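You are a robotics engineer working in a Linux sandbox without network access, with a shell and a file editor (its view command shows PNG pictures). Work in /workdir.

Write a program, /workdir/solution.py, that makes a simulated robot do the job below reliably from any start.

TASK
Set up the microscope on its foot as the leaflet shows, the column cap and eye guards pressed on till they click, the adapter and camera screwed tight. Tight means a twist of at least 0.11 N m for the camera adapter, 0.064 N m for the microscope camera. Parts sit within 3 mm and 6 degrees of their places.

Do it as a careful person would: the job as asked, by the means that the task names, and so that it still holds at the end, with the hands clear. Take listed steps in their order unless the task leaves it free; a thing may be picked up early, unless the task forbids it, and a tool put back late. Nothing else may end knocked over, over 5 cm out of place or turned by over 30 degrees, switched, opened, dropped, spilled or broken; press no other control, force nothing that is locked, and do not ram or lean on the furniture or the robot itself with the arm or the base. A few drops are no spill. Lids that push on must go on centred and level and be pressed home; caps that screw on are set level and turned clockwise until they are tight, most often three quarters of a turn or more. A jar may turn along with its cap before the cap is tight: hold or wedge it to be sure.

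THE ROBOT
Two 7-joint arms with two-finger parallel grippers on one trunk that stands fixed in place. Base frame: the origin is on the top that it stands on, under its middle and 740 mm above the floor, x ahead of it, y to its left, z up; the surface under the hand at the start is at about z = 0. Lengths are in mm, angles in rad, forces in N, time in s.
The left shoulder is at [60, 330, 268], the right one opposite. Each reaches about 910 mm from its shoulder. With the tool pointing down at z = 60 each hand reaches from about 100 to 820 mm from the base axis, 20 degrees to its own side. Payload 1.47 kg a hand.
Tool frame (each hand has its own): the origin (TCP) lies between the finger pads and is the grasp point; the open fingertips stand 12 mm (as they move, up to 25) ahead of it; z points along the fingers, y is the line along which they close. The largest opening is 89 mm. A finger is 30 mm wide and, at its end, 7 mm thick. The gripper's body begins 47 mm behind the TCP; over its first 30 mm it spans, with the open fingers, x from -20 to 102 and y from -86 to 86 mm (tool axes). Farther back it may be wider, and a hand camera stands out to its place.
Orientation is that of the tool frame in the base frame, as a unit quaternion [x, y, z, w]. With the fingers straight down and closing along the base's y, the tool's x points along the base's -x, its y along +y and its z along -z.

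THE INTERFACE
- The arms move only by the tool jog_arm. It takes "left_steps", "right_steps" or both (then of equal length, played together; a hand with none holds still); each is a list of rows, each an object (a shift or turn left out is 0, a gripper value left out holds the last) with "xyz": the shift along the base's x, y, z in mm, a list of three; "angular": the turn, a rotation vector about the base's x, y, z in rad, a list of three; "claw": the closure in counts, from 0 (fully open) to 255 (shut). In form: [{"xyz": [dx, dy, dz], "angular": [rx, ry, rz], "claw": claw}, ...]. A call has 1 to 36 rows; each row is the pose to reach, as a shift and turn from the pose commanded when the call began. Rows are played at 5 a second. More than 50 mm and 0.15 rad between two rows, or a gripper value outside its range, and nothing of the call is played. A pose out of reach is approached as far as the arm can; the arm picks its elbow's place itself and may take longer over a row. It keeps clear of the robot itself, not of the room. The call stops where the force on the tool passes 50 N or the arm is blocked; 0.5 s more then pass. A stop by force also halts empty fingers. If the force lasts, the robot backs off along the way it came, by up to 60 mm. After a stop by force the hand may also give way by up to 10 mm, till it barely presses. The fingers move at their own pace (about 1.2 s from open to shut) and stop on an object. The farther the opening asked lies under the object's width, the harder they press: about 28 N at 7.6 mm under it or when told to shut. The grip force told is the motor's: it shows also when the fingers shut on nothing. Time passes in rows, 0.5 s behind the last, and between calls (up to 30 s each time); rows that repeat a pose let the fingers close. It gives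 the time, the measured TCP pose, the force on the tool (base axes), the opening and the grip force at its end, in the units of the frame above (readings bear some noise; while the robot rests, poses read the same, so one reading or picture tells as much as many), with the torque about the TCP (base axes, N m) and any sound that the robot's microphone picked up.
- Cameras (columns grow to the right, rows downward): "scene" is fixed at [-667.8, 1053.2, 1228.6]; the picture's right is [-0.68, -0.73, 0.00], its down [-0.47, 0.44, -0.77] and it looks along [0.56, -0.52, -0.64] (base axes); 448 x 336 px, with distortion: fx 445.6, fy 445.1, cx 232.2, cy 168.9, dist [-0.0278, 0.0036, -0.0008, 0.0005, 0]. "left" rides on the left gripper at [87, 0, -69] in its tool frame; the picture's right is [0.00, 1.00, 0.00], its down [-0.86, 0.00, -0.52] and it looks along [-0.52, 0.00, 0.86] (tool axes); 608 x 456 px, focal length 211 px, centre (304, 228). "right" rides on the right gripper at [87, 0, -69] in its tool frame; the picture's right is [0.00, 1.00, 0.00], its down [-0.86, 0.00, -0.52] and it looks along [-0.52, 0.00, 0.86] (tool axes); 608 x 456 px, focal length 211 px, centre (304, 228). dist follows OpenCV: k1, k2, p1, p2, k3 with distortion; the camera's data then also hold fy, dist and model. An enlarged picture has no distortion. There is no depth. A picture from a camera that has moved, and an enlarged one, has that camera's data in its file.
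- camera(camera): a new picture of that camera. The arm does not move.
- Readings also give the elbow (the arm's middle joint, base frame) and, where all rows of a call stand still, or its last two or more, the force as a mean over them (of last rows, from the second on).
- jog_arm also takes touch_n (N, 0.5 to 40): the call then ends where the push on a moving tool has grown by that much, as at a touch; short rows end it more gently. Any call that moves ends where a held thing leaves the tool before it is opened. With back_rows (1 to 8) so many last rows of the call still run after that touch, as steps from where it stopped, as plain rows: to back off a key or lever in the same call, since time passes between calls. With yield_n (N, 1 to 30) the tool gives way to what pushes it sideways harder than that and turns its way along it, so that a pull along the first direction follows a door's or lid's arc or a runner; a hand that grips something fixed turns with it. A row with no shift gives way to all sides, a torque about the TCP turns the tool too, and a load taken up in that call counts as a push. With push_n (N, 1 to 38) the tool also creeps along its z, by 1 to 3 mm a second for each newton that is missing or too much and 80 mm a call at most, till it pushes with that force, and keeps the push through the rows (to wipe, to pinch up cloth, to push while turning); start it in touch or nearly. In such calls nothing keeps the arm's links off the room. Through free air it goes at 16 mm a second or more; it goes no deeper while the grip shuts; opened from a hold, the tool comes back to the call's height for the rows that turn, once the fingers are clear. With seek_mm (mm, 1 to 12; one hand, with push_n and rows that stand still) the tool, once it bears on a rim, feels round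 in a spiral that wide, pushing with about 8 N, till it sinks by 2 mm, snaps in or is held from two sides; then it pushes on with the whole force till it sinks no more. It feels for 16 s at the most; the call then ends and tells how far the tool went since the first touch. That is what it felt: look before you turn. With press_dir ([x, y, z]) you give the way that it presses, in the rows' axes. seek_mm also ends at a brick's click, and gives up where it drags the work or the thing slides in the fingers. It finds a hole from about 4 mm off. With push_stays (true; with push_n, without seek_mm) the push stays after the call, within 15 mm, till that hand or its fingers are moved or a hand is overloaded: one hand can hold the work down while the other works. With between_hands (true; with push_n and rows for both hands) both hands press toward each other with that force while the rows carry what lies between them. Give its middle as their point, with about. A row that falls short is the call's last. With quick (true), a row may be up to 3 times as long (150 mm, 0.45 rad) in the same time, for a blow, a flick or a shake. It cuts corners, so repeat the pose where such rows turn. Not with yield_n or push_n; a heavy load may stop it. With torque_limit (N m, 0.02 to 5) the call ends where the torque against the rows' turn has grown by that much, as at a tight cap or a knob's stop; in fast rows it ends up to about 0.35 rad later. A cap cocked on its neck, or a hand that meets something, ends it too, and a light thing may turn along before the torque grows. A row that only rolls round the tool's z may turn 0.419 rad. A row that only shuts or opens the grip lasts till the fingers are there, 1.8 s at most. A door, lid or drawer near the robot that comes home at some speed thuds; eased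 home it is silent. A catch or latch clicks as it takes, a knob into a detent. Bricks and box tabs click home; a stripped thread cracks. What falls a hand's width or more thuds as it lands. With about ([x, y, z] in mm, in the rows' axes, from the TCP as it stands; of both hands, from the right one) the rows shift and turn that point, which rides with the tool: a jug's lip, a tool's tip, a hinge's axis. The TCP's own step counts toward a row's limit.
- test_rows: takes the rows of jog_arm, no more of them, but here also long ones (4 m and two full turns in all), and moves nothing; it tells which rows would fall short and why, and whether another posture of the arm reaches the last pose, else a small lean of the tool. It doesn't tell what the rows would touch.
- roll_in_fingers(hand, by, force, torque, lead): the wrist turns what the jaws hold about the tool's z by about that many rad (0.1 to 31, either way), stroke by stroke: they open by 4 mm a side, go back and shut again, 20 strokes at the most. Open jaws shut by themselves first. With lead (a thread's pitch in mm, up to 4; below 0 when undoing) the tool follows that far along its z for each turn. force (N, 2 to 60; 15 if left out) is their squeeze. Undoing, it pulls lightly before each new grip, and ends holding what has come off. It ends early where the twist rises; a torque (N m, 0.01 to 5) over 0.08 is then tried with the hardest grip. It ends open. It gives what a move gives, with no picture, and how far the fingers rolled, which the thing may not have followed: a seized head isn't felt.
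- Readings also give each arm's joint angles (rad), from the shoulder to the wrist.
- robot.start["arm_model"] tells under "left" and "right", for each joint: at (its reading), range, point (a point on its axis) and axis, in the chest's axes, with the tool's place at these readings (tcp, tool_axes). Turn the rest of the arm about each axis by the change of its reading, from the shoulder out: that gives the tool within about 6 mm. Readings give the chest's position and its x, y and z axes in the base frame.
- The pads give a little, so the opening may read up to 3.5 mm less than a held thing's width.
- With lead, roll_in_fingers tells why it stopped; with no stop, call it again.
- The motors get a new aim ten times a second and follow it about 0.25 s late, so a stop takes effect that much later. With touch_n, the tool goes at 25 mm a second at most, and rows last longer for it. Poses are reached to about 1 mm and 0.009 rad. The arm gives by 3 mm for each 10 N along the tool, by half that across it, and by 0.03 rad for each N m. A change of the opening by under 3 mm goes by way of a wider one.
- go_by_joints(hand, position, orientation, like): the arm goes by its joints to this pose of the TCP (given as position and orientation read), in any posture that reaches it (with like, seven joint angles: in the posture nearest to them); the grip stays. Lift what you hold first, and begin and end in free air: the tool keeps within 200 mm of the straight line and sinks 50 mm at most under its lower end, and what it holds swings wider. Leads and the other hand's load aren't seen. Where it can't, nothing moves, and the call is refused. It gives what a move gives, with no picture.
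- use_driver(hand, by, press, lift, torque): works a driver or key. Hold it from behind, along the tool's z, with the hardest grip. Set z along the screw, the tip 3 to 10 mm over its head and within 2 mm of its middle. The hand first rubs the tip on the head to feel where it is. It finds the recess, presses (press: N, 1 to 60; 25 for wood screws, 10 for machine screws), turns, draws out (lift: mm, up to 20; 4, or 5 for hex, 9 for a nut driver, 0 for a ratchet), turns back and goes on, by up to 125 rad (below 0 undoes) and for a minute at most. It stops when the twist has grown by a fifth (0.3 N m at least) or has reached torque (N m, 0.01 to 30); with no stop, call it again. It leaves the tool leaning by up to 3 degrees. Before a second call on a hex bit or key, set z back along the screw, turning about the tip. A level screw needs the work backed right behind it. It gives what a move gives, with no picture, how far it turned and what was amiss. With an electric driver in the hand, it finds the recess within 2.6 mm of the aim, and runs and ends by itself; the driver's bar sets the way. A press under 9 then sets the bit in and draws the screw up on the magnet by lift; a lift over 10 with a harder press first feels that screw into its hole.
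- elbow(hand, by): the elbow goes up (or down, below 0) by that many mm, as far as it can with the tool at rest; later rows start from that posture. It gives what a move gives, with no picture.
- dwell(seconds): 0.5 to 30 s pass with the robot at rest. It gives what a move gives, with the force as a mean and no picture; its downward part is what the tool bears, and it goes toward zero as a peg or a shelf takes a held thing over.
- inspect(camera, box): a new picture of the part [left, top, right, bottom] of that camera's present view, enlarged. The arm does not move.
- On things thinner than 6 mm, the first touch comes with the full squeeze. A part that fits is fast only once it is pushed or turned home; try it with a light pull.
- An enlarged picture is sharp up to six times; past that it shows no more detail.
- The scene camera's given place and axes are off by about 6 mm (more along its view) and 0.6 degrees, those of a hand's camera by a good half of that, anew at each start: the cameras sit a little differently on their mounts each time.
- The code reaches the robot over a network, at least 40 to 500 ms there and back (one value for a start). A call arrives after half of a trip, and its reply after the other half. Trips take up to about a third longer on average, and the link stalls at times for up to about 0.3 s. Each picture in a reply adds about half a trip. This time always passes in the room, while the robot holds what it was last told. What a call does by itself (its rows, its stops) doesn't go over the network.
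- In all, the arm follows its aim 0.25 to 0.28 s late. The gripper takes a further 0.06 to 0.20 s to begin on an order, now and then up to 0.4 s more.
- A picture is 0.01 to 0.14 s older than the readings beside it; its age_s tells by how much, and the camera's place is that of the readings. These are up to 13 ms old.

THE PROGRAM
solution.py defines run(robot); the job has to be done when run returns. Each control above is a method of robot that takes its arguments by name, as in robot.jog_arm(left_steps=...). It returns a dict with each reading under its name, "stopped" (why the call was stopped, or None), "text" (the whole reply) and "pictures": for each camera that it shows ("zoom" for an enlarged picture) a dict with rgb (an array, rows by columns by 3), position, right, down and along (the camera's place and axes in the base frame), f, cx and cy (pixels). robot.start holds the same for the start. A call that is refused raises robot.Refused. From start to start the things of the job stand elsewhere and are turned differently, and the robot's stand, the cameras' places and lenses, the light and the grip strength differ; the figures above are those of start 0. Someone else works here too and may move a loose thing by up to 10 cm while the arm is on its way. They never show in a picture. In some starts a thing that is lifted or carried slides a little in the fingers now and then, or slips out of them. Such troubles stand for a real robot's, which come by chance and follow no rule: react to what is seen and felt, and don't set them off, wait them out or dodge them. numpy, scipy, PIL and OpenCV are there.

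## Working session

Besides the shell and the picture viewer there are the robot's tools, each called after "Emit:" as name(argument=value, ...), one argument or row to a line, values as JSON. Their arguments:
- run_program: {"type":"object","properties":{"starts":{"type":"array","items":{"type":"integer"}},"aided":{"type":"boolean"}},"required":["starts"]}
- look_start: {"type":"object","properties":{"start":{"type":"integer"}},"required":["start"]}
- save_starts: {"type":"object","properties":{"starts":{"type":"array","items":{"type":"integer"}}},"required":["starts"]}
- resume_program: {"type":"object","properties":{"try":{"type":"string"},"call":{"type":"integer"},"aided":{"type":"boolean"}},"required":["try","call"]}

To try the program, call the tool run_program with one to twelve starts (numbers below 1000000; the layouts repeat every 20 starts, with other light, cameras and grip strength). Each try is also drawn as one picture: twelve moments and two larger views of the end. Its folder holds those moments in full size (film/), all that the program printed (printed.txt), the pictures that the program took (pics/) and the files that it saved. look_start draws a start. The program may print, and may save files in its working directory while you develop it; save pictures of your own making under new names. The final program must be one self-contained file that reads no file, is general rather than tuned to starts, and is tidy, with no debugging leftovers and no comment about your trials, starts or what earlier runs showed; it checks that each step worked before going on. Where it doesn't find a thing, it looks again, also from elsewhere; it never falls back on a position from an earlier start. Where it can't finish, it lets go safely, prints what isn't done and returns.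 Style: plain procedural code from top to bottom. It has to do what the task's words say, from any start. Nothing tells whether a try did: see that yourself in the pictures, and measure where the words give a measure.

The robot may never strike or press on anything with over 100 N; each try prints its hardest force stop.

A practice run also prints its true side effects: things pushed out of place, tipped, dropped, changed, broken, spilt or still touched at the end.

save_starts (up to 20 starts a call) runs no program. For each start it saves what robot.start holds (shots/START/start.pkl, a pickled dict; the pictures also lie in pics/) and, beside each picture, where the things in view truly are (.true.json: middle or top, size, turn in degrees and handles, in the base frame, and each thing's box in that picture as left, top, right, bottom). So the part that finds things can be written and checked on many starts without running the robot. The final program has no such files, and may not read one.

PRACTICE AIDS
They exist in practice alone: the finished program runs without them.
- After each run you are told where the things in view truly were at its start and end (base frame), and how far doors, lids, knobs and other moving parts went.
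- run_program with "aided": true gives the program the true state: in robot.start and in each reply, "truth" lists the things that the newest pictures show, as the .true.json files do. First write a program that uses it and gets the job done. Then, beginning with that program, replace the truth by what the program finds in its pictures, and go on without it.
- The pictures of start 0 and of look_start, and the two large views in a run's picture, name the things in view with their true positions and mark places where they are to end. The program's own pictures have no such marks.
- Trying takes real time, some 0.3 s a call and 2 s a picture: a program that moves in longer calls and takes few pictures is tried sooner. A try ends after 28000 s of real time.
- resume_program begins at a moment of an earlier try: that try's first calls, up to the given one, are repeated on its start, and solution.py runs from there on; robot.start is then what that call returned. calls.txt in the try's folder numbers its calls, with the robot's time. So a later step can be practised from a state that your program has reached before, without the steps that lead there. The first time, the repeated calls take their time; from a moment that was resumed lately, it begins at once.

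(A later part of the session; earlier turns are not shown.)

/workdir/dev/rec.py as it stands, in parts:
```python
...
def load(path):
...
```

```bash
cd /workdir/dev && python - <<'E'
from rp import *
C=load('/workdir/runs/028_start128'); rd=dict(C[0][2])
for i,(n,k,r) in enumerate(C):
    if isinstance(r,dict): rd.update(r)
    if n=='test_rows' and 437<i<540 and 'left_steps' in k: print(i,np.round(rd['right_joint angles'],2),rd['right_elbow'],np.round(rd['left_joint angles'],2)[:4],rd['left_finger_gap'],r['text'][:60])
E
grep -n "" ../runs/028_start126/log.txt | sed -n 5,24p | grep -v travel| cut -c1-420; cd ../runs; grep -h " LOST " 02[1-8]*/log.txt | awk '{print $6}' | sed 's/\].*//' | sort -n | tr '\n' ' '
```

```text
440 [-1.01 -0.47 -0.01  2.17  0.    1.44  0.55] [14.0, -258.6, 553.5] [-0.68 -0.48 -0.25  2.15] 48.9 every row is in reach
441 [-1.01 -0.47 -0.01  2.17  0.    1.44  0.55] [14.0, -258.6, 553.5] [-0.68 -0.48 -0.25  2.15] 48.9 left hand would fall short: row 18, 19, 20, 21, 22, 23, 24, 
443 [-1.01 -0.47 -0.01  2.17 -0.    1.44  0.55] [14.0, -258.6, 553.5] [-0.68 -0.48 -0.25  2.15] 45.6 left hand would fall short: row 18, 19, 20, 21, 22, 23, 24, 
454 [-0.51 -0.51 -0.38  2.16 -0.18  1.46  0.75] [-38.5, -299.6, 545.3] [-0.68 -0.48 -0.25  2.15] 45.6 every row is in reach
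455 [-0.51 -0.51 -0.38  2.16 -0.18  1.46  0.75] [-38.5, -299.6, 545.3] [-0.68 -0.48 -0.25  2.15] 45.6 left hand would fall short: row 19, 20, 21, 22, 23, 24, 25, 
457 [-0.51 -0.51 -0.38  2.16 -0.18  1.46  0.75] [-38.5, -299.6, 545.3] [-0.68 -0.48 -0.25  2.15] 45.6 left hand would fall short: row 19, 20, 21, 22, 23, 24, 25, 
458 [-0.51 -0.51 -0.38  2.16 -0.18  1.46  0.75] [-38.5, -299.6, 545.3] [-0.68 -0.48 -0.25  2.15] 45.6 every row is in reach
459 [-0.51 -0.51 -0.38  2.16 -0.18  1.46  0.75] [-38.5, -299.6, 545.3] [-0.68 -0.48 -0.25  2.15] 45.6 left hand would fall short: row 19, 20, 21, 22, 23, 24, 25, 
461 [-0.51 -0.51 -0.38  2.16 -0.18  1.46  0.75] [-38.5, -299.6, 545.3] [-0.68 -0.48 -0.25  2.15] 45.6 left hand would fall short: row 19, 20, 21, 22, 23, 24, 25, 
534 [ 0.88 -1.4  -0.75  2.03 -0.96  2.18  1.61] [-93.1, -570.1, 352.4] [-0.68 -0.48 -0.25  2.15] 45.6 every row is in reach
535 [ 0.88 -1.4  -0.75  2.03 -0.96  2.18  1.61] [-93.1, -570.1, 352.4] [-0.68 -0.48 -0.25  2.15] 45.6 every row is in reach
7:55 t133 calibrated [348.5, -97.2, -0.0][-88.8, 0.0, -0.0] 0.79 (0.85 0.84 0.85 0.85 0.85 0.87) ([-1.2, -2.8, -4.3][-0.1, 0.2, -0.2] [-1.9, -1.1, -8.8][-0.0, 0.1, 0.2])
8:55 t133 [-95.0, 685.0, -690.0, 995.0] ((foot [348.5, -97.2, -0.0][-88.8, 0.0, -0.0]) (cap [115.9, 211.1, 0.0][-9.1, -0.0, -0.0]) (camera [209.8, -428.8, -0.0][0.4, -0.0, -0.0]) (adapter [157.5, -91.1, 0.0][6.0, -0.0, -0.0]) (sleeve [520.7, 115.4, 0.0][18.3, 0.0, 0.0]) (lamp [440.8, 170.7, 0.0][-71.1, -0.0, 0.0]) (zoom [338.8, -397.1, 0.0][59.0, 0.0, 0.0]) (clamp [326.3, 221.0, -0.0][64.8, 0.0, -0.0]) (lamp [390.9, 
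9:56 t133 UNREACHABLE left [277.2, 739.7, 215.0][180.0, 0.0, 180.0] left hand would fall short: row 20, 21, 22 (row 20: joint 7 at its end (1 is at the shoulder); short by 1.0 mm and 0.209 rad; another posture of the arm reaches the last pose)
11:65 t183 recognise column (([258.8, 599.2, 18.0][-0.4, -89.9, -89.9] 0.99) ([259.4, 554.7, 18.0][-2.6, -89.9, -87.1] 0.92) ([224.9, 740.1, 194.0][-6.3, -0.0, 180.0] 0.9) ([228.7, 738.0, 0.0][152.3, -0.0, -0.0] 0.89) ([258.3, 658.2, 18.0][-4.6, -89.9, -85.7] 0.88) ([413.1, 759.9, 21.4][91.5, 56.2, -90.0] 0.8) ([249.3, 604.9, 21.4][-34.5, 56.2, -90.0] 0.71))
12:66 t183 recognise column (([245.6, 767.0, 13.3][90.1, 0.1, 90.0] 0.95) ([247.0, 729.9, 18.0][-109.6, -89.9, -96.8] 0.79) ([257.8, 728.1, 13.2][40.4, 0.0, 90.0] 0.68) ([252.7, 774.2, 13.2][52.7, 0.0, 90.0] 0.67))
14:73 t208 recognise column (([52.1, 219.9, 0.0][93.5, 0.0, 0.0] 1.49) ([45.8, 207.8, 194.0][46.5, 0.0, 180.0] 1.31) ([39.3, 159.9, 194.0][88.9, -0.0, 180.0] 1.02) ([-4.8, 288.6, 194.0][116.5, -0.0, 180.0] 0.97) ([9.0, 201.3, 194.0][76.5, 0.0, 180.0] 0.86) ([41.3, 160.4, 0.0][6.0, -0.0, -0.0] 0.83) ([-40.0, 298.8, -0.0][163.6, -0.0, -0.0] 0.7))
15:74 t208 recognise column (([105.6, -45.1, 21.4][51.9, 56.2, -90.0] 0.82))
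16:75 t208 recognise column (([-83.5, 364.3, 21.4][-126.9, 56.2, -90.0] 0.66))
18:80 t228   confirm [51.9, 219.5, 0.0][94.4, 0.0, 0.0] 0.27 0.87
19:80 t228   confirm [37.1, 224.0, 0.0][98.2, -0.0, 0.0] 0.53 1.15
20:80 t228   confirm [46.5, 216.3, 193.9][43.9, 0.0, -180.0] 0.75 1.44
21:80 t228   confirm [46.5, 216.3, 193.9][43.9, 0.0, -180.0] 0.75 1.44
22:80 t228   confirm [39.3, 160.2, 194.0][88.8, -0.0, -180.0] 0.08 0.4
23:80 t228   confirm [45.3, 158.9, 194.0][94.6, -0.0, -180.0] 0.14 0.49
24:80 t228   confirm [-4.3, 288.0, 194.0][114.7, -0.0, -180.0] 0.0 0.44
14.1 27.3 29.0 29.2 31.9 32.0 34.5 39.4 44.1 44.7 67.9 76.9 80.9 82.7 104.0 123.8 124.2 177.8 179.6 181.6 182.1 210.0 237.7 238.4 257.9 259.7 262.4 266.4 283.3 286.2 309.6 316.1 323.1 
```

```bash
cd /workdir && cp -r src dev/src_v6 && wc -l src/*.py && cat dev/mk.sh dev/final.sh && ls runs | tail -20
```

```text
    86 src/10_geometry.py
   114 src/20_parts.py
   172 src/25_arms.py
   418 src/30_vision.py
   146 src/50_room.py
   318 src/60_plan.py
   308 src/70_look.py
   406 src/80_job.py
  1968 total
#!/bin/bash
# mk.sh [state file] [stop at len(built)] [extra.py]
cd /workdir; { cat src/*.py; [ -n "$1" ] && echo "STATE = '/workdir/$1'"; [ -n "$2" ] && echo "STOP = $2"; [ -n "$3" ] && cat $3; cat dev/hook.py; } > solution.py; python -m py_compile solution.py && python -m pyflakes solution.py 2>/dev/null | head
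#!/bin/bash
cd /workdir; cat src/*.py | grep -v '^ *note(' > solution.py; python -m py_compile solution.py && python -m pyflakes solution.py 2>/dev/null | head; grep -n "note\|said\|where(hand" solution.py | grep -v "np.where"; awk 'length($0)>120 {print FNR": "length($0)}' solution.py; wc -l solution.py
025_start83
026_start100
026_start101
026_start102
026_start103
026_start104
026_start105
026_start106
026_start107
026_start108
026_start109
026_start110
026_start111
027_start106
028_start120
028_start122
028_start126
028_start128
028_start133
028_start135
```

```bash
cd /workdir && cat src/80_job.py
```

```text
# ------------------------------------------------------------------ handling

def shut_on(robot, hand, width):
    """Shuts the fingers. True if they met something of that width."""
    grip_to(robot, hand, 0)
    return -4 < readings[hand + '_finger_gap'] - width < 3


def let_go(robot, hand, thing, way):
    """Opens the fingers a little and draws the hand back by way."""
    grip_to(robot, hand, min(89, max(thing['width'], readings[hand + '_finger_gap']) + 10))
    thing.pop('held', None)
    goal = shifted(measured(hand), way)
    play(robot, hand, line(measured(hand), goal, 15) + [goal])


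def sighted(robot, hand, thing):
    """Measures a loose part from just above it; if it has gone, looks for it. True if it is about where it was."""
    kind = thing['kind']
    pose, support = hunt_loose(look(robot, hand, bounds(kind, thing['pose'], 3)), thing)
    note('seen', kind, pose, support, apart(pose, thing['pose']))
    if support < (0.42 if norm(carry(pose, middle(kind)) - centre_of(thing)) < 2 else SEEN):
        forget(thing)
        search(robot, kind, centre_of(thing), hand)
        return False
    if SYMMETRY[kind] > 4 and abs(pose[2, 2]) > 0.95:
        pose = pose @ frame(yaw=-np.degrees(turn_of(inv(thing['pose']) @ pose)[2]))
    distance, angle = apart(pose, thing['pose'])
    thing['pose'] = pose
    return distance < 6 and angle < 10


def take(robot, plan):
    """Goes to a part, grips it and lifts it; one that slides at once is put back. True if the hand holds it."""
    hand, thing = plan['hand'], plan['thing']
    kind, way = thing['kind'], way_out(thing)
    thing.update(pose=plan['start'], width=plan['width'])
    tool = thing['pose'] @ plan['tool']
    if not travel(robot, hand, shifted(tool, way), plan['gap']):
        failures.append((hand, tool))
        return False
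    settle(robot, hand, shifted(tool, way), 3)
    if 'way' not in thing and not sighted(robot, hand, thing):
        return False
    tool = thing['pose'] @ plan['tool']
    above = shifted(tool, way)
    if kind == 'board' and abs(thing['pose'][2, 3] - STAND) > 3:
        play(robot, hand, line(measured(hand), above) + line(above, shifted(tool, -2.5 * UP), 3), touch_n=3)
    elif play(robot, hand, line(measured(hand), above) + line(above, tool, 5), touch_n=6):
        settle(robot, hand, tool, 1.2)
    if apart(measured(hand), tool)[0] < 4 and shut_on(robot, hand, plan['width']):
        gap, thing['held'] = readings[hand + '_finger_gap'], inv(measured(hand)) @ thing['pose']
        thing['held'][1, 3] = inv(plan['tool'])[1, 3]
        note('gripped', measured(hand)[:3, 3] - tool[:3, 3], readings[hand + '_finger_gap'], readings[hand + '_grasp_force'], np.array(readings[hand + '_ft_force']))
        play(robot, hand, line(tool, shifted(tool, thing.pop('way', 30 * UP)), 10))
        if readings[hand + '_finger_gap'] > gap - 1.5:
            return True
        if holding(hand, thing):
            play(robot, hand, line(measured(hand), tool, 3), touch_n=3)
    note('MISSED', kind, readings['stopped'], measured(hand)[:3, 3] - tool[:3, 3], readings[hand + '_finger_gap'])
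    failures.extend([(hand, tool), (kind, plan['tool'])])
    let_go(robot, hand, thing, (above - measured(hand))[:3, 3])
    thing.pop('way', None)
    return False


def set_down(robot, hand, thing, pose):
    """Stands a held part on the table in a pose, feeling for the table. True if it did."""
    if not travel(robot, hand, shifted(pose, [0, 0, 35]) @ inv(thing['held']), load=thing):
        failures.append((hand, pose @ inv(thing['held'])))
        return False
    play(robot, hand, [measured(hand)])
    measure_held(look(robot, hand, bounds(thing['kind'], measured(hand) @ thing['held'], 6)), thing)
    above, below = (shifted(pose, [0, 0, z]) @ inv(thing['held']) for z in (20, -4))
    play(robot, hand, line(measured(hand), above, 8) + line(above, below, 2.5), touch_n=4)
    note('set down', thing['kind'], measured(hand) @ thing['held'], measured(hand)[2, 3] - below[2, 3] - 4, said())
    if not holding(hand, thing):
        return False
    if measured(hand)[2, 3] > below[2, 3] + 16:
        failures.append((hand, below))
        room['clutter'][norm(GRID - carry(pose, middle(thing['kind']))[:2]) < 40] = 30
        return False
    thing['pose'] = pose
    let_go(robot, hand, thing, -50 * measured(hand)[:3, 2])
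    return True


def put_aside(robot, hand, thing):
    """Sets a held part on a free spot, the same way up; failing that, lowers it till it touches something."""
    thing['pose'] = measured(hand) @ thing['held']
    for place in free_spots(thing):
        if holding(hand, thing):
            poses = resting_at(thing, place)
            _, k = best_stance(hand, poses @ inv(thing['held']), thing['width'] + 10, 40 * UP, all_but(thing), 12)
            if k is not None:
                set_down(robot, hand, thing, poses[k])
    if holding(hand, thing):
        play(robot, hand, line(measured(hand), shifted(measured(hand), -measured(hand)[2, 3] * UP), 5), touch_n=3)


def retrace(robot, hand, way):
    """Takes a hand back to the start of the way that it came in by."""
    nearest = np.argmin([sum(apart(measured(hand), pose)) for pose in way])
    play(robot, hand, way[nearest::-1])


def hand_over(robot, plan):
    """Passes a part to the other hand, which takes it by its top. Gives the hand that has it then."""
    giver, taker, thing, second = plan['hand'], other_hand(plan['hand']), plan['thing'], plan['second']
    tool = plan['end'] @ plan['tool']
    ways = {giver: offering(giver, tool)}
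    ways[giver] += line(ways[giver][-1], tool, 25)
    if not travel(robot, giver, ways[giver][0], load=thing):
        return giver
    if play(robot, giver, ways[giver] + [tool]) and holding(giver, thing):
        thing['pose'] = measured(giver) @ thing['held']
        measure_held(look(robot, giver, bounds(thing['kind'], thing['pose'], 8)), thing)
        goal = thing['pose'] @ second['tool']
        ways[taker] = offering(taker, goal)
        if play(robot, taker, route(taker, ways[taker][0]) + ways[taker], min(89, second['width'] + 14)):
            ways[taker] += line(ways[taker][-1], goal, 5)
            if holding(giver, thing) and play(robot, taker, line(measured(taker), goal, 5), touch_n=4):
                settle(robot, taker, goal, 1)
                if shut_on(robot, taker, second['width']):
                    thing.update(held=inv(measured(taker)) @ thing['pose'], width=second['width'])
                    giver, taker = taker, giver
        note('HANDOVER', giver != plan['hand'], inv(goal) @ measured(other_hand(plan['hand'])), said())
        grip_to(robot, taker, min(89, readings[taker + '_finger_gap'] + 14))
        retrace(robot, taker, ways[taker])
        park(robot, taker)
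    if giver == plan['hand']:
        failures.extend([(giver, tool), (thing['kind'], second['tool'])])
    retrace(robot, giver, ways[giver])
    return giver


def clicked():
    """True if a click has been heard since this was last asked."""
    return 'snap' in readings.pop('heard', '')


def press(robot, hand, axis, force, **options):
    """Pushes against an axis' direction. True if a click was heard."""
    play(robot, hand, [measured(hand)] * 7, push_n=force, press_dir=(-axis).tolist(), **options)
    return clicked()


def screw_on(robot, hand, thing, step):
    """Turns a held part clockwise in strokes. True once it has run home and twice resisted with the step's torque."""
    resisted, total = False, 0
    for _ in range(14):
        start = measured(hand)
        part = start @ thing['held']
        onward, _ = roll_left(hand)
        angles = np.arange(0.05, 0.8, 0.05) if resisted else np.arange(0.08, min(np.pi, onward - 0.3), 0.08)
        poses = [part @ frame(yaw=-np.degrees(angle)) @ inv(thing['held']) for angle in angles]
        play(robot, hand, poses, push_n=5, torque_limit=step['torque'])
        total += apart(start, measured(hand))[1]
        note('turned', apart(start, measured(hand))[1], total, measured(hand), np.array(readings[hand + '_wrist_torque']), np.array(readings[hand + '_ft_force']), roll_left(hand), said())
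        stopped = 'torque' in (readings['stopped'] or '')
        if stopped and resisted and total > 270:
            return True
        resisted = stopped
        grip_to(robot, hand, 72)
        part = measured(hand) @ thing['held']
        onward, back = roll_left(hand)
        quarters = min(np.pi * (onward < 3.5), -back - 0.3) // (np.pi / 2)
        angles = np.arange(0, 90 * quarters + 1, 7.5)
        play(robot, hand, [part @ frame(yaw=angle) @ inv(thing['held']) for angle in angles])
        grip_to(robot, hand, 0)
        if not holding(hand, thing):
            break
    return False


def to_go(hand, thing, step):
    """How far a held part stands before the place where it is to be let go."""
    return (inv(seat_of(step)) @ measured(hand) @ thing['held'])[2, 3] - step.get('short', 0)


def work_in(robot, hand, thing, step):
    """Pushes a part that has met its seat further in, feeling for the way where it stalls. True if it clicked."""
    axis, click, stalls = seat_of(step)[:3, 2], False, 0
    while holding(hand, thing) and not click and to_go(hand, thing, step) > 1.2 and stalls < 2:
        before = to_go(hand, thing, step)
        if stalls == 0:
            guided = 6 < before < step['depth'] - 8
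            click = press(robot, hand, axis, 8, **({'yield_n': 1} if guided else {}))
        elif before > 1.5 + step.get('thread', 0) and step['depth'] > 3:
            click = press(robot, hand, axis, step['force'], seek_mm=3)
        note('seek' if stalls else 'push', *where(hand, thing, step))
        stalls = stalls + 1 if to_go(hand, thing, step) > before - 1 else 0
    return click


def insert(robot, hand, thing, step):
    """Lowers a held part into its seat and presses or screws it home. True if it is."""
    axis, home = seat_of(step)[:3, 2], seat_of(step) @ inv(thing['held'])
    start, entered, stop = (shifted(home, axis * z)
                            for z in (step['depth'] + 3.5, step['depth'] - 5, step.get('short', -3)))
    play(robot, hand, line(measured(hand), start, 6))
    settle(robot, hand, start, 0.7)
    note('aligned', *where(hand, thing, step))
    readings.pop('heard', None)
    play(robot, hand, line(start, entered, 1.5) + line(entered, stop, 5), touch_n=5)
    note('touch', *where(hand, thing, step))
    click = clicked() or work_in(robot, hand, thing, step)
    for force in (step['force'], step['force'] + 6):
        if 'click' in step and not click and holding(hand, thing):
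            click = press(robot, hand, axis, force)
            note('press', *where(hand, thing, step))
    if not holding(hand, thing):
        return False
    if 'click' in step:
        return click
    if 'torque' in step:
        return to_go(hand, thing, step) < step['thread'] + 1.5 and screw_on(robot, hand, thing, step)
    if to_go(hand, thing, step) > 1.5:
        measure_held(look(robot, hand, bounds(thing['kind'], measured(hand) @ thing['held'], 6)), thing)
    return -3 < to_go(hand, thing, step) < 1.5


def put(robot, hand, thing, step):
    """Brings a held part to its place on the part that bears it, and fits it. True if that worked."""
    lift = frame(z=step['depth'] + HOVER)
    if not travel(robot, hand, seat_of(step) @ lift @ inv(thing['held']), load=thing):
        return False
    for _ in range(3):
        play(robot, hand, [measured(hand)])
        thing['pose'] = measured(hand) @ thing['held']
        mouth = carry(seat_of(step) @ lift, corners(thing['kind']) * [1.4, 1.4, 0] - [0, 0, 30])
        view = look(robot, hand, np.vstack([bounds(thing['kind'], thing['pose'], 3), mouth]))
        if not (holding(hand, thing) and measure_held(view, thing) and measure_fitted(view, built[step['on']])):
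            break
        if insert(robot, hand, thing, step):
            return True
        if not holding(hand, thing):
            break
        rise = step['depth'] + HOVER - step.get('short', 0) - to_go(hand, thing, step)
        play(robot, hand, line(measured(hand), shifted(measured(hand), seat_of(step)[:3, 2] * rise), 5), yield_n=1)
    return False


def in_place(thing, seat, slack):
    """True if a part lies within slack mm and twice as many degrees of its seat."""
    off, point = inv(seat) @ thing['pose'], middle(thing['kind'])
    lean = np.degrees(np.arccos(min(off[2, 2], 1)))
    angle = lean if SYMMETRY[thing['kind']] > 2 else apart(seat, thing['pose'])[1]
    return norm(carry(off, point) - point) < slack and angle < 2 * slack


def seated(robot, hand, thing, step, last, slack):
    """Looks at a seat after the hand has left it, and again from another side unless the part sits home.

    Gives whether it does, or None if it isn't seen there.
    """
    verdict = None
    for again in (False, True):
        hand = look_at(robot, HANDS, seat_of(step)[:3, 3], [measured(hand)]) if again else hand
        if hand and not verdict:
            view = look(robot, hand, np.vstack([bounds(thing['kind'], seat_of(step), 8), bounds(thing['kind'], last)]))
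            thing['pose'] = thing['pose'] if verdict is False else seat_of(step)
            measure_fitted(view, built[step['on']])
            if measure_seated(view, thing, step):
                verdict = in_place(thing, seat_of(step), slack)
        if verdict:
            break
    return verdict


def check_foot(robot):
    """Makes sure that the foot stands where it is thought to, and finds it again if not."""
    foot = built[0]
    hand = look_at(robot, HANDS, centre_of(foot), [])
    if hand and not measure_fitted(look(robot, hand, bounds('foot', foot['pose'], 5)), foot):
        search(robot, 'foot', centre_of(foot), hand)


def next_carry(robot, step):
    """The easiest carry toward a step that the arm can really make, or None."""
    for _ in range(20):
        plan = plan_step(step)
        note('PLAN', step['kind'], plan['cost'], plan.get('hand'), plan.get('tool'), plan.get('relay') and (plan['thing']['kind'], plan['end']), 'second' in plan and (plan['width'], plan['second']['width'], plan['second']['tool'], plan['end']))
        if 'hand' not in plan:
            break
        stops = [] if 'second' in plan else [(plan['end'], plan['way_in'])]
        stops.append((plan['start'], way_out(plan['thing'])))
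        if all(reachable(robot, plan['hand'], pose @ plan['tool'], way, plan['gap']) for pose, way in stops):
            return plan
    return None


def carry_out(robot, plan, step):
    """Makes one planned carry and sees what came of it. True if the step's part then sits in its place."""
    hand, thing, fitted = plan['hand'], plan['thing'], False
    if 'second' in plan:
        hand = hand_over(robot, plan)
    elif 'relay' in plan:
        set_down(robot, hand, thing, plan['end'])
    else:
        fitted = put(robot, hand, thing, step)
    if not fitted and holding(hand, thing):
        failures.append((hand, plan['end'] @ plan['tool']))
        put_aside(robot, hand, thing)
        if 'held' not in thing and 'second' not in plan:
            check_foot(robot)
    if 'held' not in thing:
        return False
    last = measured(hand) @ thing['held']
    note('RELEASE' if fitted else 'LOST', last, readings[hand + '_finger_gap'], said())
    let_go(robot, hand, thing, 55 * (seat_of(step)[:3, 2] if fitted else UP))
    if thing['kind'] == step['kind'] and norm((last - seat_of(step))[:2, 3]) < 60:
        home = seated(robot, hand, thing, step, last, 4 if fitted else 2.5)
        fast = fitted if 'click' in step or 'torque' in step else home
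        if fast:
            thing['on'] = built[step['on']]
            built.append(thing)
            return True
        if home is not None:
            return False
    forget(thing)
    search(robot, thing['kind'], last[:3, 3], hand)
    return False


def do_step(robot, step):
    """Fits the part of one step, trying again as things turn out. True if it sits in its place."""
    kind, puzzled = step['kind'], False
    failures.clear()
    for _ in range(12):
        if not loose(kind) and not search(robot, kind):
            break
        plan = next_carry(robot, step)
        if plan:
            if take(robot, plan) and carry_out(robot, plan, step):
                return True
        elif puzzled:
            break
        else:
            puzzled, place = True, centre_of(loose(kind)[0])
            forget(loose(kind)[0])
            failures.clear()
            search(robot, kind, place)
    return False


# ------------------------------------------------------------------ the job

# The leaflet's steps after the foot: each part, the number of the step whose part bears it (the foot is 0), its seat
# on that part, how far before the seat the two first meet, and the push that brings it home. A part may have to click,
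# or be screwed down a thread of so many mm to a torque. The sleeve slides the last of its way ('short') by itself,
# as the column would meet the gripper.
STEPS = [{'kind': 'clamp', 'on': 0, 'seat': frame(0, -15, 18), 'depth': 2, 'force': 10},
         {'kind': 'board', 'on': 1, 'seat': frame(z=12.5), 'depth': 2.5, 'force': 5},
         {'kind': 'lamp', 'on': 0, 'seat': frame(-64, -15, 18), 'depth': 13.3, 'force': 15},
         {'kind': 'lamp', 'on': 0, 'seat': frame(64, -15, 18, 180), 'depth': 13.3, 'force': 15},
         {'kind': 'column', 'on': 0, 'seat': frame(0, 80, 18), 'depth': 60, 'force': 15},
         {'kind': 'sleeve', 'on': 5, 'seat': frame(z=60), 'depth': 134, 'force': 10, 'short': 48},
         {'kind': 'bracket', 'on': 5, 'seat': frame(z=96), 'depth': 98, 'force': 15},
         {'kind': 'cap', 'on': 5, 'seat': frame(z=186), 'depth': 8, 'force': 20, 'click': True},
         {'kind': 'zoom', 'on': 7, 'seat': frame(0, -95, -11.7), 'depth': 30, 'force': 12},
         {'kind': 'head', 'on': 9, 'seat': frame(z=83), 'depth': 13, 'force': 12},
         {'kind': 'eyepiece', 'on': 10, 'seat': TUBES[0] @ frame(z=-20), 'depth': 20, 'force': 12},
         {'kind': 'eyepiece', 'on': 10, 'seat': TUBES[1] @ frame(z=-20), 'depth': 20, 'force': 12},
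         {'kind': 'guard', 'on': 11, 'seat': frame(z=44), 'depth': 5, 'force': 16, 'click': True},
         {'kind': 'guard', 'on': 12, 'seat': frame(z=44), 'depth': 5, 'force': 16, 'click': True},
         {'kind': 'adapter', 'on': 10, 'seat': frame(0, 22.4, 50), 'depth': 5, 'force': 8, 'thread': 3, 'torque': 0.15},
         {'kind': 'camera', 'on': 15, 'seat': frame(z=27.4, yaw=-4), 'depth': 7.1, 'force': 8, 'thread': 3,
          'torque': 0.09}]


def clear_hands(robot):
    """Puts down whatever a hand still holds, and parks both."""
    for hand in sorted(HANDS, key=parked):
        for thing in loose():
            if holding(hand, thing):
                put_aside(robot, hand, thing)
        park(robot, hand)


def assemble(robot):
    """Finds the parts and fits one after the other, as far as that works."""
    if not get_to_know(robot):
        return
    for kind in filter(wanted, SHAPES):
        search(robot, kind)
    for step in STEPS:
        if not do_step(robot, step):
            return


def run(robot):
    for store in (readings, mounts, table_tints, things, built, room, failures):
        store.clear()
    readings.update(robot.start)
    mounts.update(left=MOUNT, right=MOUNT)
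    try:
        assemble(robot)
    except robot.Refused as reason:
        print('The robot refused a call:', reason)
    if built:
        clear_hands(robot)
    undone = (['foot'] + [step['kind'] for step in STEPS])[len(built):]
    print('Not done: ' + ', '.join(undone) if undone else 'The microscope is set up.')
```

```bash
cd /workdir && cat src/60_plan.py
```

```text
# ------------------------------------------------------------------ choosing grips and ways

# Where a part can be gripped: the yaw of the line of closing, the width there, the point between
# the pads, and the lowest level on the part that the fingers may reach down to.
GRIPS = {'clamp': [(90, 54, (0, 0, 8), 4.5), (0, 80, (0, 0, 8), 4.5)],
         'board': [(90, 30, (0, 0, 1.5), -0.7), (0, 52, (0, 0, 1.5), -0.7)],
         'lamp': [(90, 31.4, (2, 0, 17), 9), (0, 25.4, (0, 0, 15), 9)],
         'column': [(90, 26, (0, 0, 166), 145), (0, 36, (0, 0, 166), 145)],
         'sleeve': [(0, 46.8, (0, 0, 30), 25), (90, 36.8, (0, 0, 30), 25)],
         'bracket': [(90, 40.4, (0, 0, 56), 46.5), (0, 50.8, (0, 0, 56), 40)],
         'cap': [(0, 30, (0, 0, 8), 3)],
         'zoom': [(0, 54, (0, 0, 72), 58), (90, 56, (0, 0, 74), 62)],
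         'head': [(0, 54, (0, 19, 34), 20)],
         'eyepiece': [(0, 30, (0, 0, 33), 23)],
         'guard': [(0, 35, (0, 0, 8), 3)],
         'adapter': [(0, 32, (0, 0, 21), 12)],
         'camera': [(0, 46, (0, 0, 27), 16)]}
HOVER = 12          # how far before its seat's mouth a held part is looked at
PAD = np.array([[x, 0, -z] for x in range(-12, 13, 4) for z in range(1, 22, 3)])    # on a pad, from the fingertip
failures = []       # tool poses with which something went wrong, each with its hand or, in a part's frame, that kind


def fits_round(kind, gap, tool, way=0 * UP):
    """True if the open gripper clears the part that it is to hold, also as it draws back by way."""
    gripper, shifts = gripper_shape(round(gap)), np.arange(0, norm(way) + 1, 10)[:, None, None] * unit(way)
    return (distance_to(SHAPES[kind], carry(tool, skin(gripper[4::3])) + shifts).min() > 1.5
            and distance_to(gripper, carry(inv(tool), skin(SHAPES[kind]) - shifts)).min() > 1.5)


def upright(thing):
    return thing['pose'][2, 2] > 0.8


def pinches(kind, pose, tilts):
    """The ways to pinch one of a part's blocks from above, however it lies, with the tool in the part's frame."""
    floor, grips = carry(pose, corners(kind))[:, 2].min(), []
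    for solid in SHAPES[kind]:
        w, d, r, z0, z1 = solid['size']
        place, round_one = pose @ inv(solid['into']), r >= w / 2
        place = place @ frame(yaw=round_one * np.degrees(np.arctan2(place[2, 1], place[2, 0])))
        for k, facing in enumerate(turned(place, 8 if round_one else 4)):
            closing, width = facing[:3, 1], (d, w)[k % 2]
            if abs(closing[2]) > 0.4 or not 12 < width < 82 or z1 - z0 < 1.5:
                continue
            across = unit(np.cross(UP, closing))
            facing[:3, :3] = np.column_stack([across, closing, np.cross(across, closing)])
            levels = np.linspace(z0 + 3, z1 - 3, 3) if z1 - z0 > 10 else [(z0 + z1) / 2]
            for level, tilt, aside, bite in itertools.product(levels, tilts, (0, 11, -11), (3, 12)):
                centred = shifted(facing, level * place[:3, 2]) @ frame(pitch=tilt) @ frame(aside)
                tips = carry(centred, [[16 * i, (width / 2 + 15) * j, 0] for i in BOTH for j in BOTH])
                bite = min(bite, (tips[:, 2].min() - floor - 0.3) / -centred[2, 2])
                tool = inv(pose) @ centred @ frame(z=bite - finger_tip(width))
                pad = carry(tool, PAD + [0, width / 2, finger_tip(width)])
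                flat = np.abs(carry(solid['into'], pad)[:, 2] - (z0 + z1) / 2) < (z1 - z0) / 2 - solid['bevel']
                pad = pad[flat & (distance_to([solid], pad) < 1.2)]
                if len(pad) > 1 and all(fits_round(kind, width + spare, tool, 40 * pose[2, :3]) for spare in (6, 14)):
                    cost = norm(pad.mean(0) - mass_centre(kind) - tool[:3, 1] * width / 2) / 30 + 3 / np.sqrt(len(pad))
                    cost += sum(tried == kind and sum(apart(tool, other)) < 20 for tried, other in failures)
                    grips.append({'tool': tool, 'width': width, 'cost': cost + abs(tilt) / 40 + 6 / width})
    return sorted(grips, key=lambda grip: grip['cost'])


def grips_of(thing, step=None):
    """The ways to hold a part for a step, or else to move it on the table, with the tool in the part's frame."""
    kind, grips = thing['kind'], []
    if not upright(thing):
        return [] if step else pinches(kind, thing['pose'], (0, 25, -25))
    steepest = (0 if 'click' in step or 'torque' in step else 30) if step else 60
    for rank, (yaw, width, point, lowest) in enumerate(GRIPS[kind]):
        floor = lowest if step or lowest > 30 else min(lowest, 1.5)
        for flip, tilt in itertools.product((90, 270)[:1 + SYMMETRY[kind] % 2], range(-steepest, steepest + 1, 15)):
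            centred, options = frame(*point, yaw + flip, 180 + tilt), []
            for aside in (0, 4, -4, 8, -8):
                edges = carry(centred, [[aside + 16 * i, 0, 0] for i in BOTH])
                deepest = min((edges[:, 2].min() - floor) / -centred[2, 2], 20)
                options += [(abs(aside) / 2 - bite, aside, bite) for bite in np.arange(deepest, 0, -3)]
            for _, aside, bite in sorted(options):
                tool = centred @ frame(aside, 0, bite - finger_tip(width))
                if fits_round(kind, width + 6, tool):
                    grips.append({'tool': tool, 'width': width, 'cost': rank * 0.2 + abs(tilt) / (12 if step else 25)})
                    break
    return sorted(grips, key=lambda grip: grip['cost'])


def best_stance(hand, tools, gap, back, obstacles, limit=np.inf):
    """Of a stack of poses that a hand comes in to from back (a shift): the least cost, and which pose has it."""
    if limit <= 0:
        return limit, None
    shape, heights, best = gripper_shape(round(gap)), skyline(obstacles), (limit, None)
    costs = np.maximum(strain(hand, tools), strain(hand, shifted(tools, back)))
    for failed_hand, failed in failures:
        near = (norm((tools - failed)[:, :3, 3]) < 35) * (failed_hand == hand)
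        costs += near * (0.7 + 2.5 * (norm((tools - failed)[:, :3, 0]) < 0.5))
    for k in np.argsort(costs):
        if costs[k] >= best[0]:
            break
        points, forearm = carry(tools[k], skin(shape)), posture(hand, tools[k])[1]
        cost = costs[k] + clutter_cost(np.array([points, points + back / 2])) + clutter_cost(forearm)
        cost += max(0, (heights[cell_of(forearm)] - forearm[:, 2]).max() + 10) / 5
        if cost < best[0] and points[:, 2].min() > 0:
            least = clearance(shape, tools[k], back, obstacles)
            swept = np.vstack([points, points + back, points + 2 * back, forearm])
            from_robot = distance_to(robot_beside(hand), swept).min()
            cost += 3 * max(0, 1 - least / 8) ** 2 + 4 * max(0, 1 - (from_robot - 20) / 15) ** 2
            if cost < best[0] and least > 0.2:
                best = cost, k
    return best


def way_out(thing):
    """The shift from a grip to where the fingers stand clear of the part."""
    return thing.get('way', UP * (45 if centre_of(thing)[2] > 80 else 75))


def plan_taking(thing, grip, hand, limit, obstacles):
    """The easiest way for a hand to take a part with a grip; where room is short, the fingers open less."""
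    starts, best = turned(thing['pose'], SYMMETRY[thing['kind']] if upright(thing) else 1), {'cost': limit}
    for spare, extra in ((14, 0), (7, 1.5)):
        gap = min(89, grip['width'] + spare)
        base = grip['cost'] + extra + norm(centre_of(thing) - shoulder(hand)) / 5000 + 0.15 * parked(hand)
        cost, k = best_stance(hand, starts @ grip['tool'], gap, way_out(thing), obstacles, best['cost'] - base)
        if k is not None:
            best = dict(grip, cost=base + cost, thing=thing, hand=hand, start=starts[k], gap=gap)
    return best


def plan_carry(thing, grips, ends, way_in, limit):
    """The easiest hand and grip to take a part and bring it to one of a stack of poses, from way_in away."""
    others, best = all_but(thing), {'cost': limit}
    for grip, hand in itertools.product(grips, HANDS):
        plan = plan_taking(thing, grip, hand, best['cost'], others)
        if 'hand' in plan:
            cost, k = best_stance(hand, ends @ grip['tool'], plan['gap'], way_in, others, best['cost'] - plan['cost'])
            if k is not None:
                best = dict(plan, cost=plan['cost'] + cost, end=ends[k], way_in=way_in)
    return best


def seat_of(step):
    return built[step['on']]['pose'] @ step['seat']


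def plan_fitting(thing, step, limit):
    """The easiest way to bring a part straight to its seat."""
    short, kind = step.get('short', 0), thing['kind']
    goal = seat_of(step) @ frame(z=short)
    way_in = goal[:3, 2] * (step['depth'] + HOVER - short)
    plan = plan_carry(thing, grips_of(thing, step), turned(goal, SYMMETRY[kind]), way_in, limit)
    if 'hand' in plan:
        turn = inv(goal) @ plan['end']
        plan.update(start=plan['start'] @ inv(turn), tool=turn @ plan['tool'], end=goal)
    return plan


def free_spots(thing):
    """A few places on the table with room round them, where both hands reach well."""
    x0, x1, y0, y1 = room['table']
    taken = (skyline(things) > 0) | (room['clutter'] > 0) | ((GRID < [x0, y0]) | (GRID > [x1, y1])).any(-1)
    space = 10 * cv2.distanceTransform(np.uint8(~taken), cv2.DIST_L2, 5) - radius(thing['kind'])
    costs = np.maximum(0, 90 - space) / 25 + np.maximum(0, 170 - norm(GRID - centre_of(built[0])[:2])) / 50
    costs += sum(np.maximum(0, np.abs(norm(GRID - shoulder(hand)[:2]) - 460) - 170) / 100 for hand in HANDS)
    costs += norm(GRID - centre_of(thing)[:2]) / 2000 + np.where(space < 15, np.inf, 0)
    spots = []
    while len(spots) < 4 and costs.min() < np.inf:
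        spots.append(GRID.reshape(-1, 2)[costs.argmin()])
        costs[norm(GRID - spots[-1]) < 130] = np.inf
    return spots


def resting_at(thing, place):
    """Poses in which a part rests with its middle over a place on the table, the same way up as now."""
    kind = thing['kind']
    ways = np.vstack([turned(rest, SYMMETRY[kind]) for rest in rests(kind)[:1 if upright(thing) else None]])
    rest = ways[np.argmax(ways[:, 2, :3] @ thing['pose'][2, :3])]
    return turned(frame(*place), 24) @ shifted(rest, -carry(rest, middle(kind)) * [1, 1, 0])


def plan_relay(thing, step, limit):
    """The easiest way to move a part to a free spot, from where it can be fitted if a step is given."""
    grips, best = grips_of(thing), {'cost': limit}
    for place in free_spots(thing):
        plan = plan_carry(thing, grips, resting_at(thing, place), 40 * UP, best['cost'] - 1.5)
        if 'hand' in plan:
            start, thing['pose'], way = thing['pose'], plan['end'], thing.pop('way', None)
            later = 0 if not step else plan_fitting(thing, step, best['cost'])['cost'] if upright(thing) else 6
            thing.update({'pose': start} if way is None else {'pose': start, 'way': way})
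            if 1.5 + plan['cost'] + later < best['cost']:
                best = dict(plan, cost=1.5 + plan['cost'] + later, relay=True)
    return best


def offering(hand, tool):
    """Poses from hanging down, off to the hand's own side, to just before a slanting pose; the last joint rests."""
    near = tool @ frame(z=-50)
    aside = shifted(near, [0, SIDE[hand] * 130, 0])
    tilt = turn_of(turning(UP, -tool[2, :3]))
    poses = np.array([aside @ nudge(np.append([0, 0, 0], tilt * share)) for share in np.linspace(1, 0, 34)])
    rolls = np.nan_to_num(posture(hand, poses)[0][:, 6])
    yaws = SIDE[hand] * np.degrees(rolls - rolls[-1])
    return [T @ frame(yaw=yaw) for T, yaw in zip(poses, yaws)] + line(aside, near)


def meeting(plan, second, limit):
    """Where, and turned how, a part can best be offered to the other hand's grip: the cost and the part's pose."""
    giver, kind, best = plan['hand'], plan['thing']['kind'], (limit, None)
    between = turning((second['tool'] - plan['tool'])[:3, 2], [0, SIDE[giver], 0])
    for height, x, spin in itertools.product((250, 330, 410), (430, 350, 510), range(0, 360, 30)):
        pose = frame(x, 0, height, pitch=spin) @ between @ frame(*-middle(kind))
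        cost = height / 300 + abs(x - 430) / 200
        for hand, grip in ((giver, plan), (other_hand(giver), second)):
            tool = pose @ grip['tool']
            cost += 99 if tool[2, 2] > 0.1 else abs(tool[0, 2])
            if cost < best[0]:
                cost += best_stance(hand, shifted(tool, -60 * UP)[None], 89, SIDE[hand] * np.array([0, 180, 0]),
                                    all_but(plan['thing']), best[0] - cost)[0]
                cost += strain(hand, np.array(offering(hand, tool))).max() + 1e-6
        best = min(best, (cost, pose), key=lambda option: option[0])
    return best


def keep_apart(grip, others):
    """Those other grips on a part that a second hand can come to, open and shut in without meeting the first."""
    def room_for(one, two, back, spare):
        points = skin(gripper_shape(round(two['width'] + spare)), 3) - back * UP
        return distance_to(gripper_shape(round(one['width'])), carry(inv(one['tool']) @ two['tool'], points)).min()

    tips = [carry(inv(grip['tool']) @ other['tool'], gripper_shape(round(other['width']))[k]['points'][::5])
            for other in others for k in (4, 7)]
    free = distance_to(gripper_shape(round(grip['width'])), np.array(tips)).reshape(len(others), -1).min(1) > 2
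    for other in itertools.compress(others, free):
        if all(room_for(*pair, back, spare) > least for back, spare, least in ((0, 0, 2), (0, 14, 2), (25, 14, 4))
               for pair in ((grip, other), (other, grip))):
            yield other


def plan_righting(thing, limit):
    """The easiest way to take a part that has fallen over and pass it to the other hand, which can stand it up."""
    kind, best = thing['kind'], {'cost': limit}
    seconds = pinches(kind, frame(yaw=-(SYMMETRY[kind] > 4) * np.degrees(np.arctan2(*thing['pose'][2, 1::-1]))), [0])
    for grip in grips_of(thing):
        if grip['cost'] + seconds[0]['cost'] + 1 > best['cost']:
            break
        left_over = best['cost'] - seconds[0]['cost'] - 1
        plans = [plan_taking(thing, grip, hand, left_over, all_but(thing)) for hand in HANDS]
        plans = [plan for plan in plans if 'hand' in plan]
        for second in itertools.islice(keep_apart(grip, seconds), 3 * bool(plans)):
            for plan in plans:
                cost, pose = meeting(plan, second, best['cost'] - plan['cost'] - second['cost'])
                if pose is not None:
                    best = dict(plan, cost=plan['cost'] + second['cost'] + cost - 0.2, end=pose, second=second)
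    return best


def plan_clearing(thing, limit):
    """The easiest way to move aside a loose part that keeps the hand from this one."""
    best, grips = {'cost': limit}, grips_of(thing)
    for other in loose():
        if other is not thing and norm(centre_of(other) - centre_of(thing)) < 200:
            taking = best['cost']
            for grip, hand in itertools.product(grips, HANDS):
                taking = plan_taking(thing, grip, hand, taking, all_but(thing, other))['cost']
            plan = plan_relay(other, None, best['cost'] - 2 * taking - 4)
            if 'hand' in plan:
                best = dict(plan, cost=plan['cost'] + 2 * taking + 4)
    return best


def plan_step(step):
    """The easiest next carry toward a step: to the seat, to the other hand, to a free spot, or of a part in the way."""
    best = {'cost': 18}
    for thing in loose(step['kind']):
        plan = plan_fitting(thing, step, best['cost']) if upright(thing) else plan_righting(thing, best['cost'])
        best = min(best, plan, key=lambda plan: plan['cost'])
    for thing in loose(step['kind']):
        if best['cost'] > (2 if upright(thing) else 9):
            best = min(best, plan_relay(thing, step, best['cost']), key=lambda plan: plan['cost'])
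        if best['cost'] > (7 if upright(thing) else 12):
            best = min(best, plan_clearing(thing, best['cost']), key=lambda plan: plan['cost'])
    return best


def raised(hand, T, height):
    """A pose lifted to a height, and drawn toward the shoulder as far as the arm needs."""
    T = shifted(T, [0, 0, max(0, height - T[2, 3])])
    inward = unit((shoulder(hand) - T[:3, 3]) * [1, 1, 0])
    for _ in range(8):
        if posture(hand, T)[0][3] > 0.75:
            break
        T = shifted(T, 20 * inward)
    return T


def route(hand, goal, load=None):
    """Poses that take a hand up, over all in the way and down to the goal; load is the part that it holds."""
    start = measured(hand)
    points = skin(gripper_shape(round(readings[hand + '_finger_gap'])))
    if load:
        points = np.vstack([points, carry(load['held'], skin(SHAPES[load['kind']]))])
    heights = skyline(all_but(load))
    lowest = max(start[2, 3], goal[2, 3])
    best = np.inf, None
    levels = np.arange(lowest, max(lowest + 1, 480), 35)
    for height, (pull_a, pull_b) in itertools.product(levels, ((0, 0), (1, 0), (0, 1))):
        cost = (height - lowest) / 300 + 0.3 * (pull_a + pull_b)
        if cost >= best[0]:
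            continue
        up, over = raised(hand, start, height), raised(hand, goal, height)
        a, b = (shifted(T, [-pull * max(0, T[0, 3] - 350) / 2, 0, 0]) for T, pull in ((up, pull_a), (over, pull_b)))
        across = line(up, a) + arc(hand, a, b) + line(b, over)
        swept = np.hstack([[carry(T, points) for T in across], posture(hand, np.array(across))[1]])
        overlap = heights[cell_of(swept)] + 20 - swept[..., 2]
        cost += max(0, overlap.max()) / 4 + max(0, swept[..., 0].max() - room['table'][1]) / 4
        cost += 2 * clutter_cost(swept - [0, 0, 20]) + 0.5 * np.mean([clutter_cost(one - [0, 0, 20]) for one in swept])
        if cost < best[0]:
            best = cost, line(start, up) + across + line(over, goal)
    return best[1]
```

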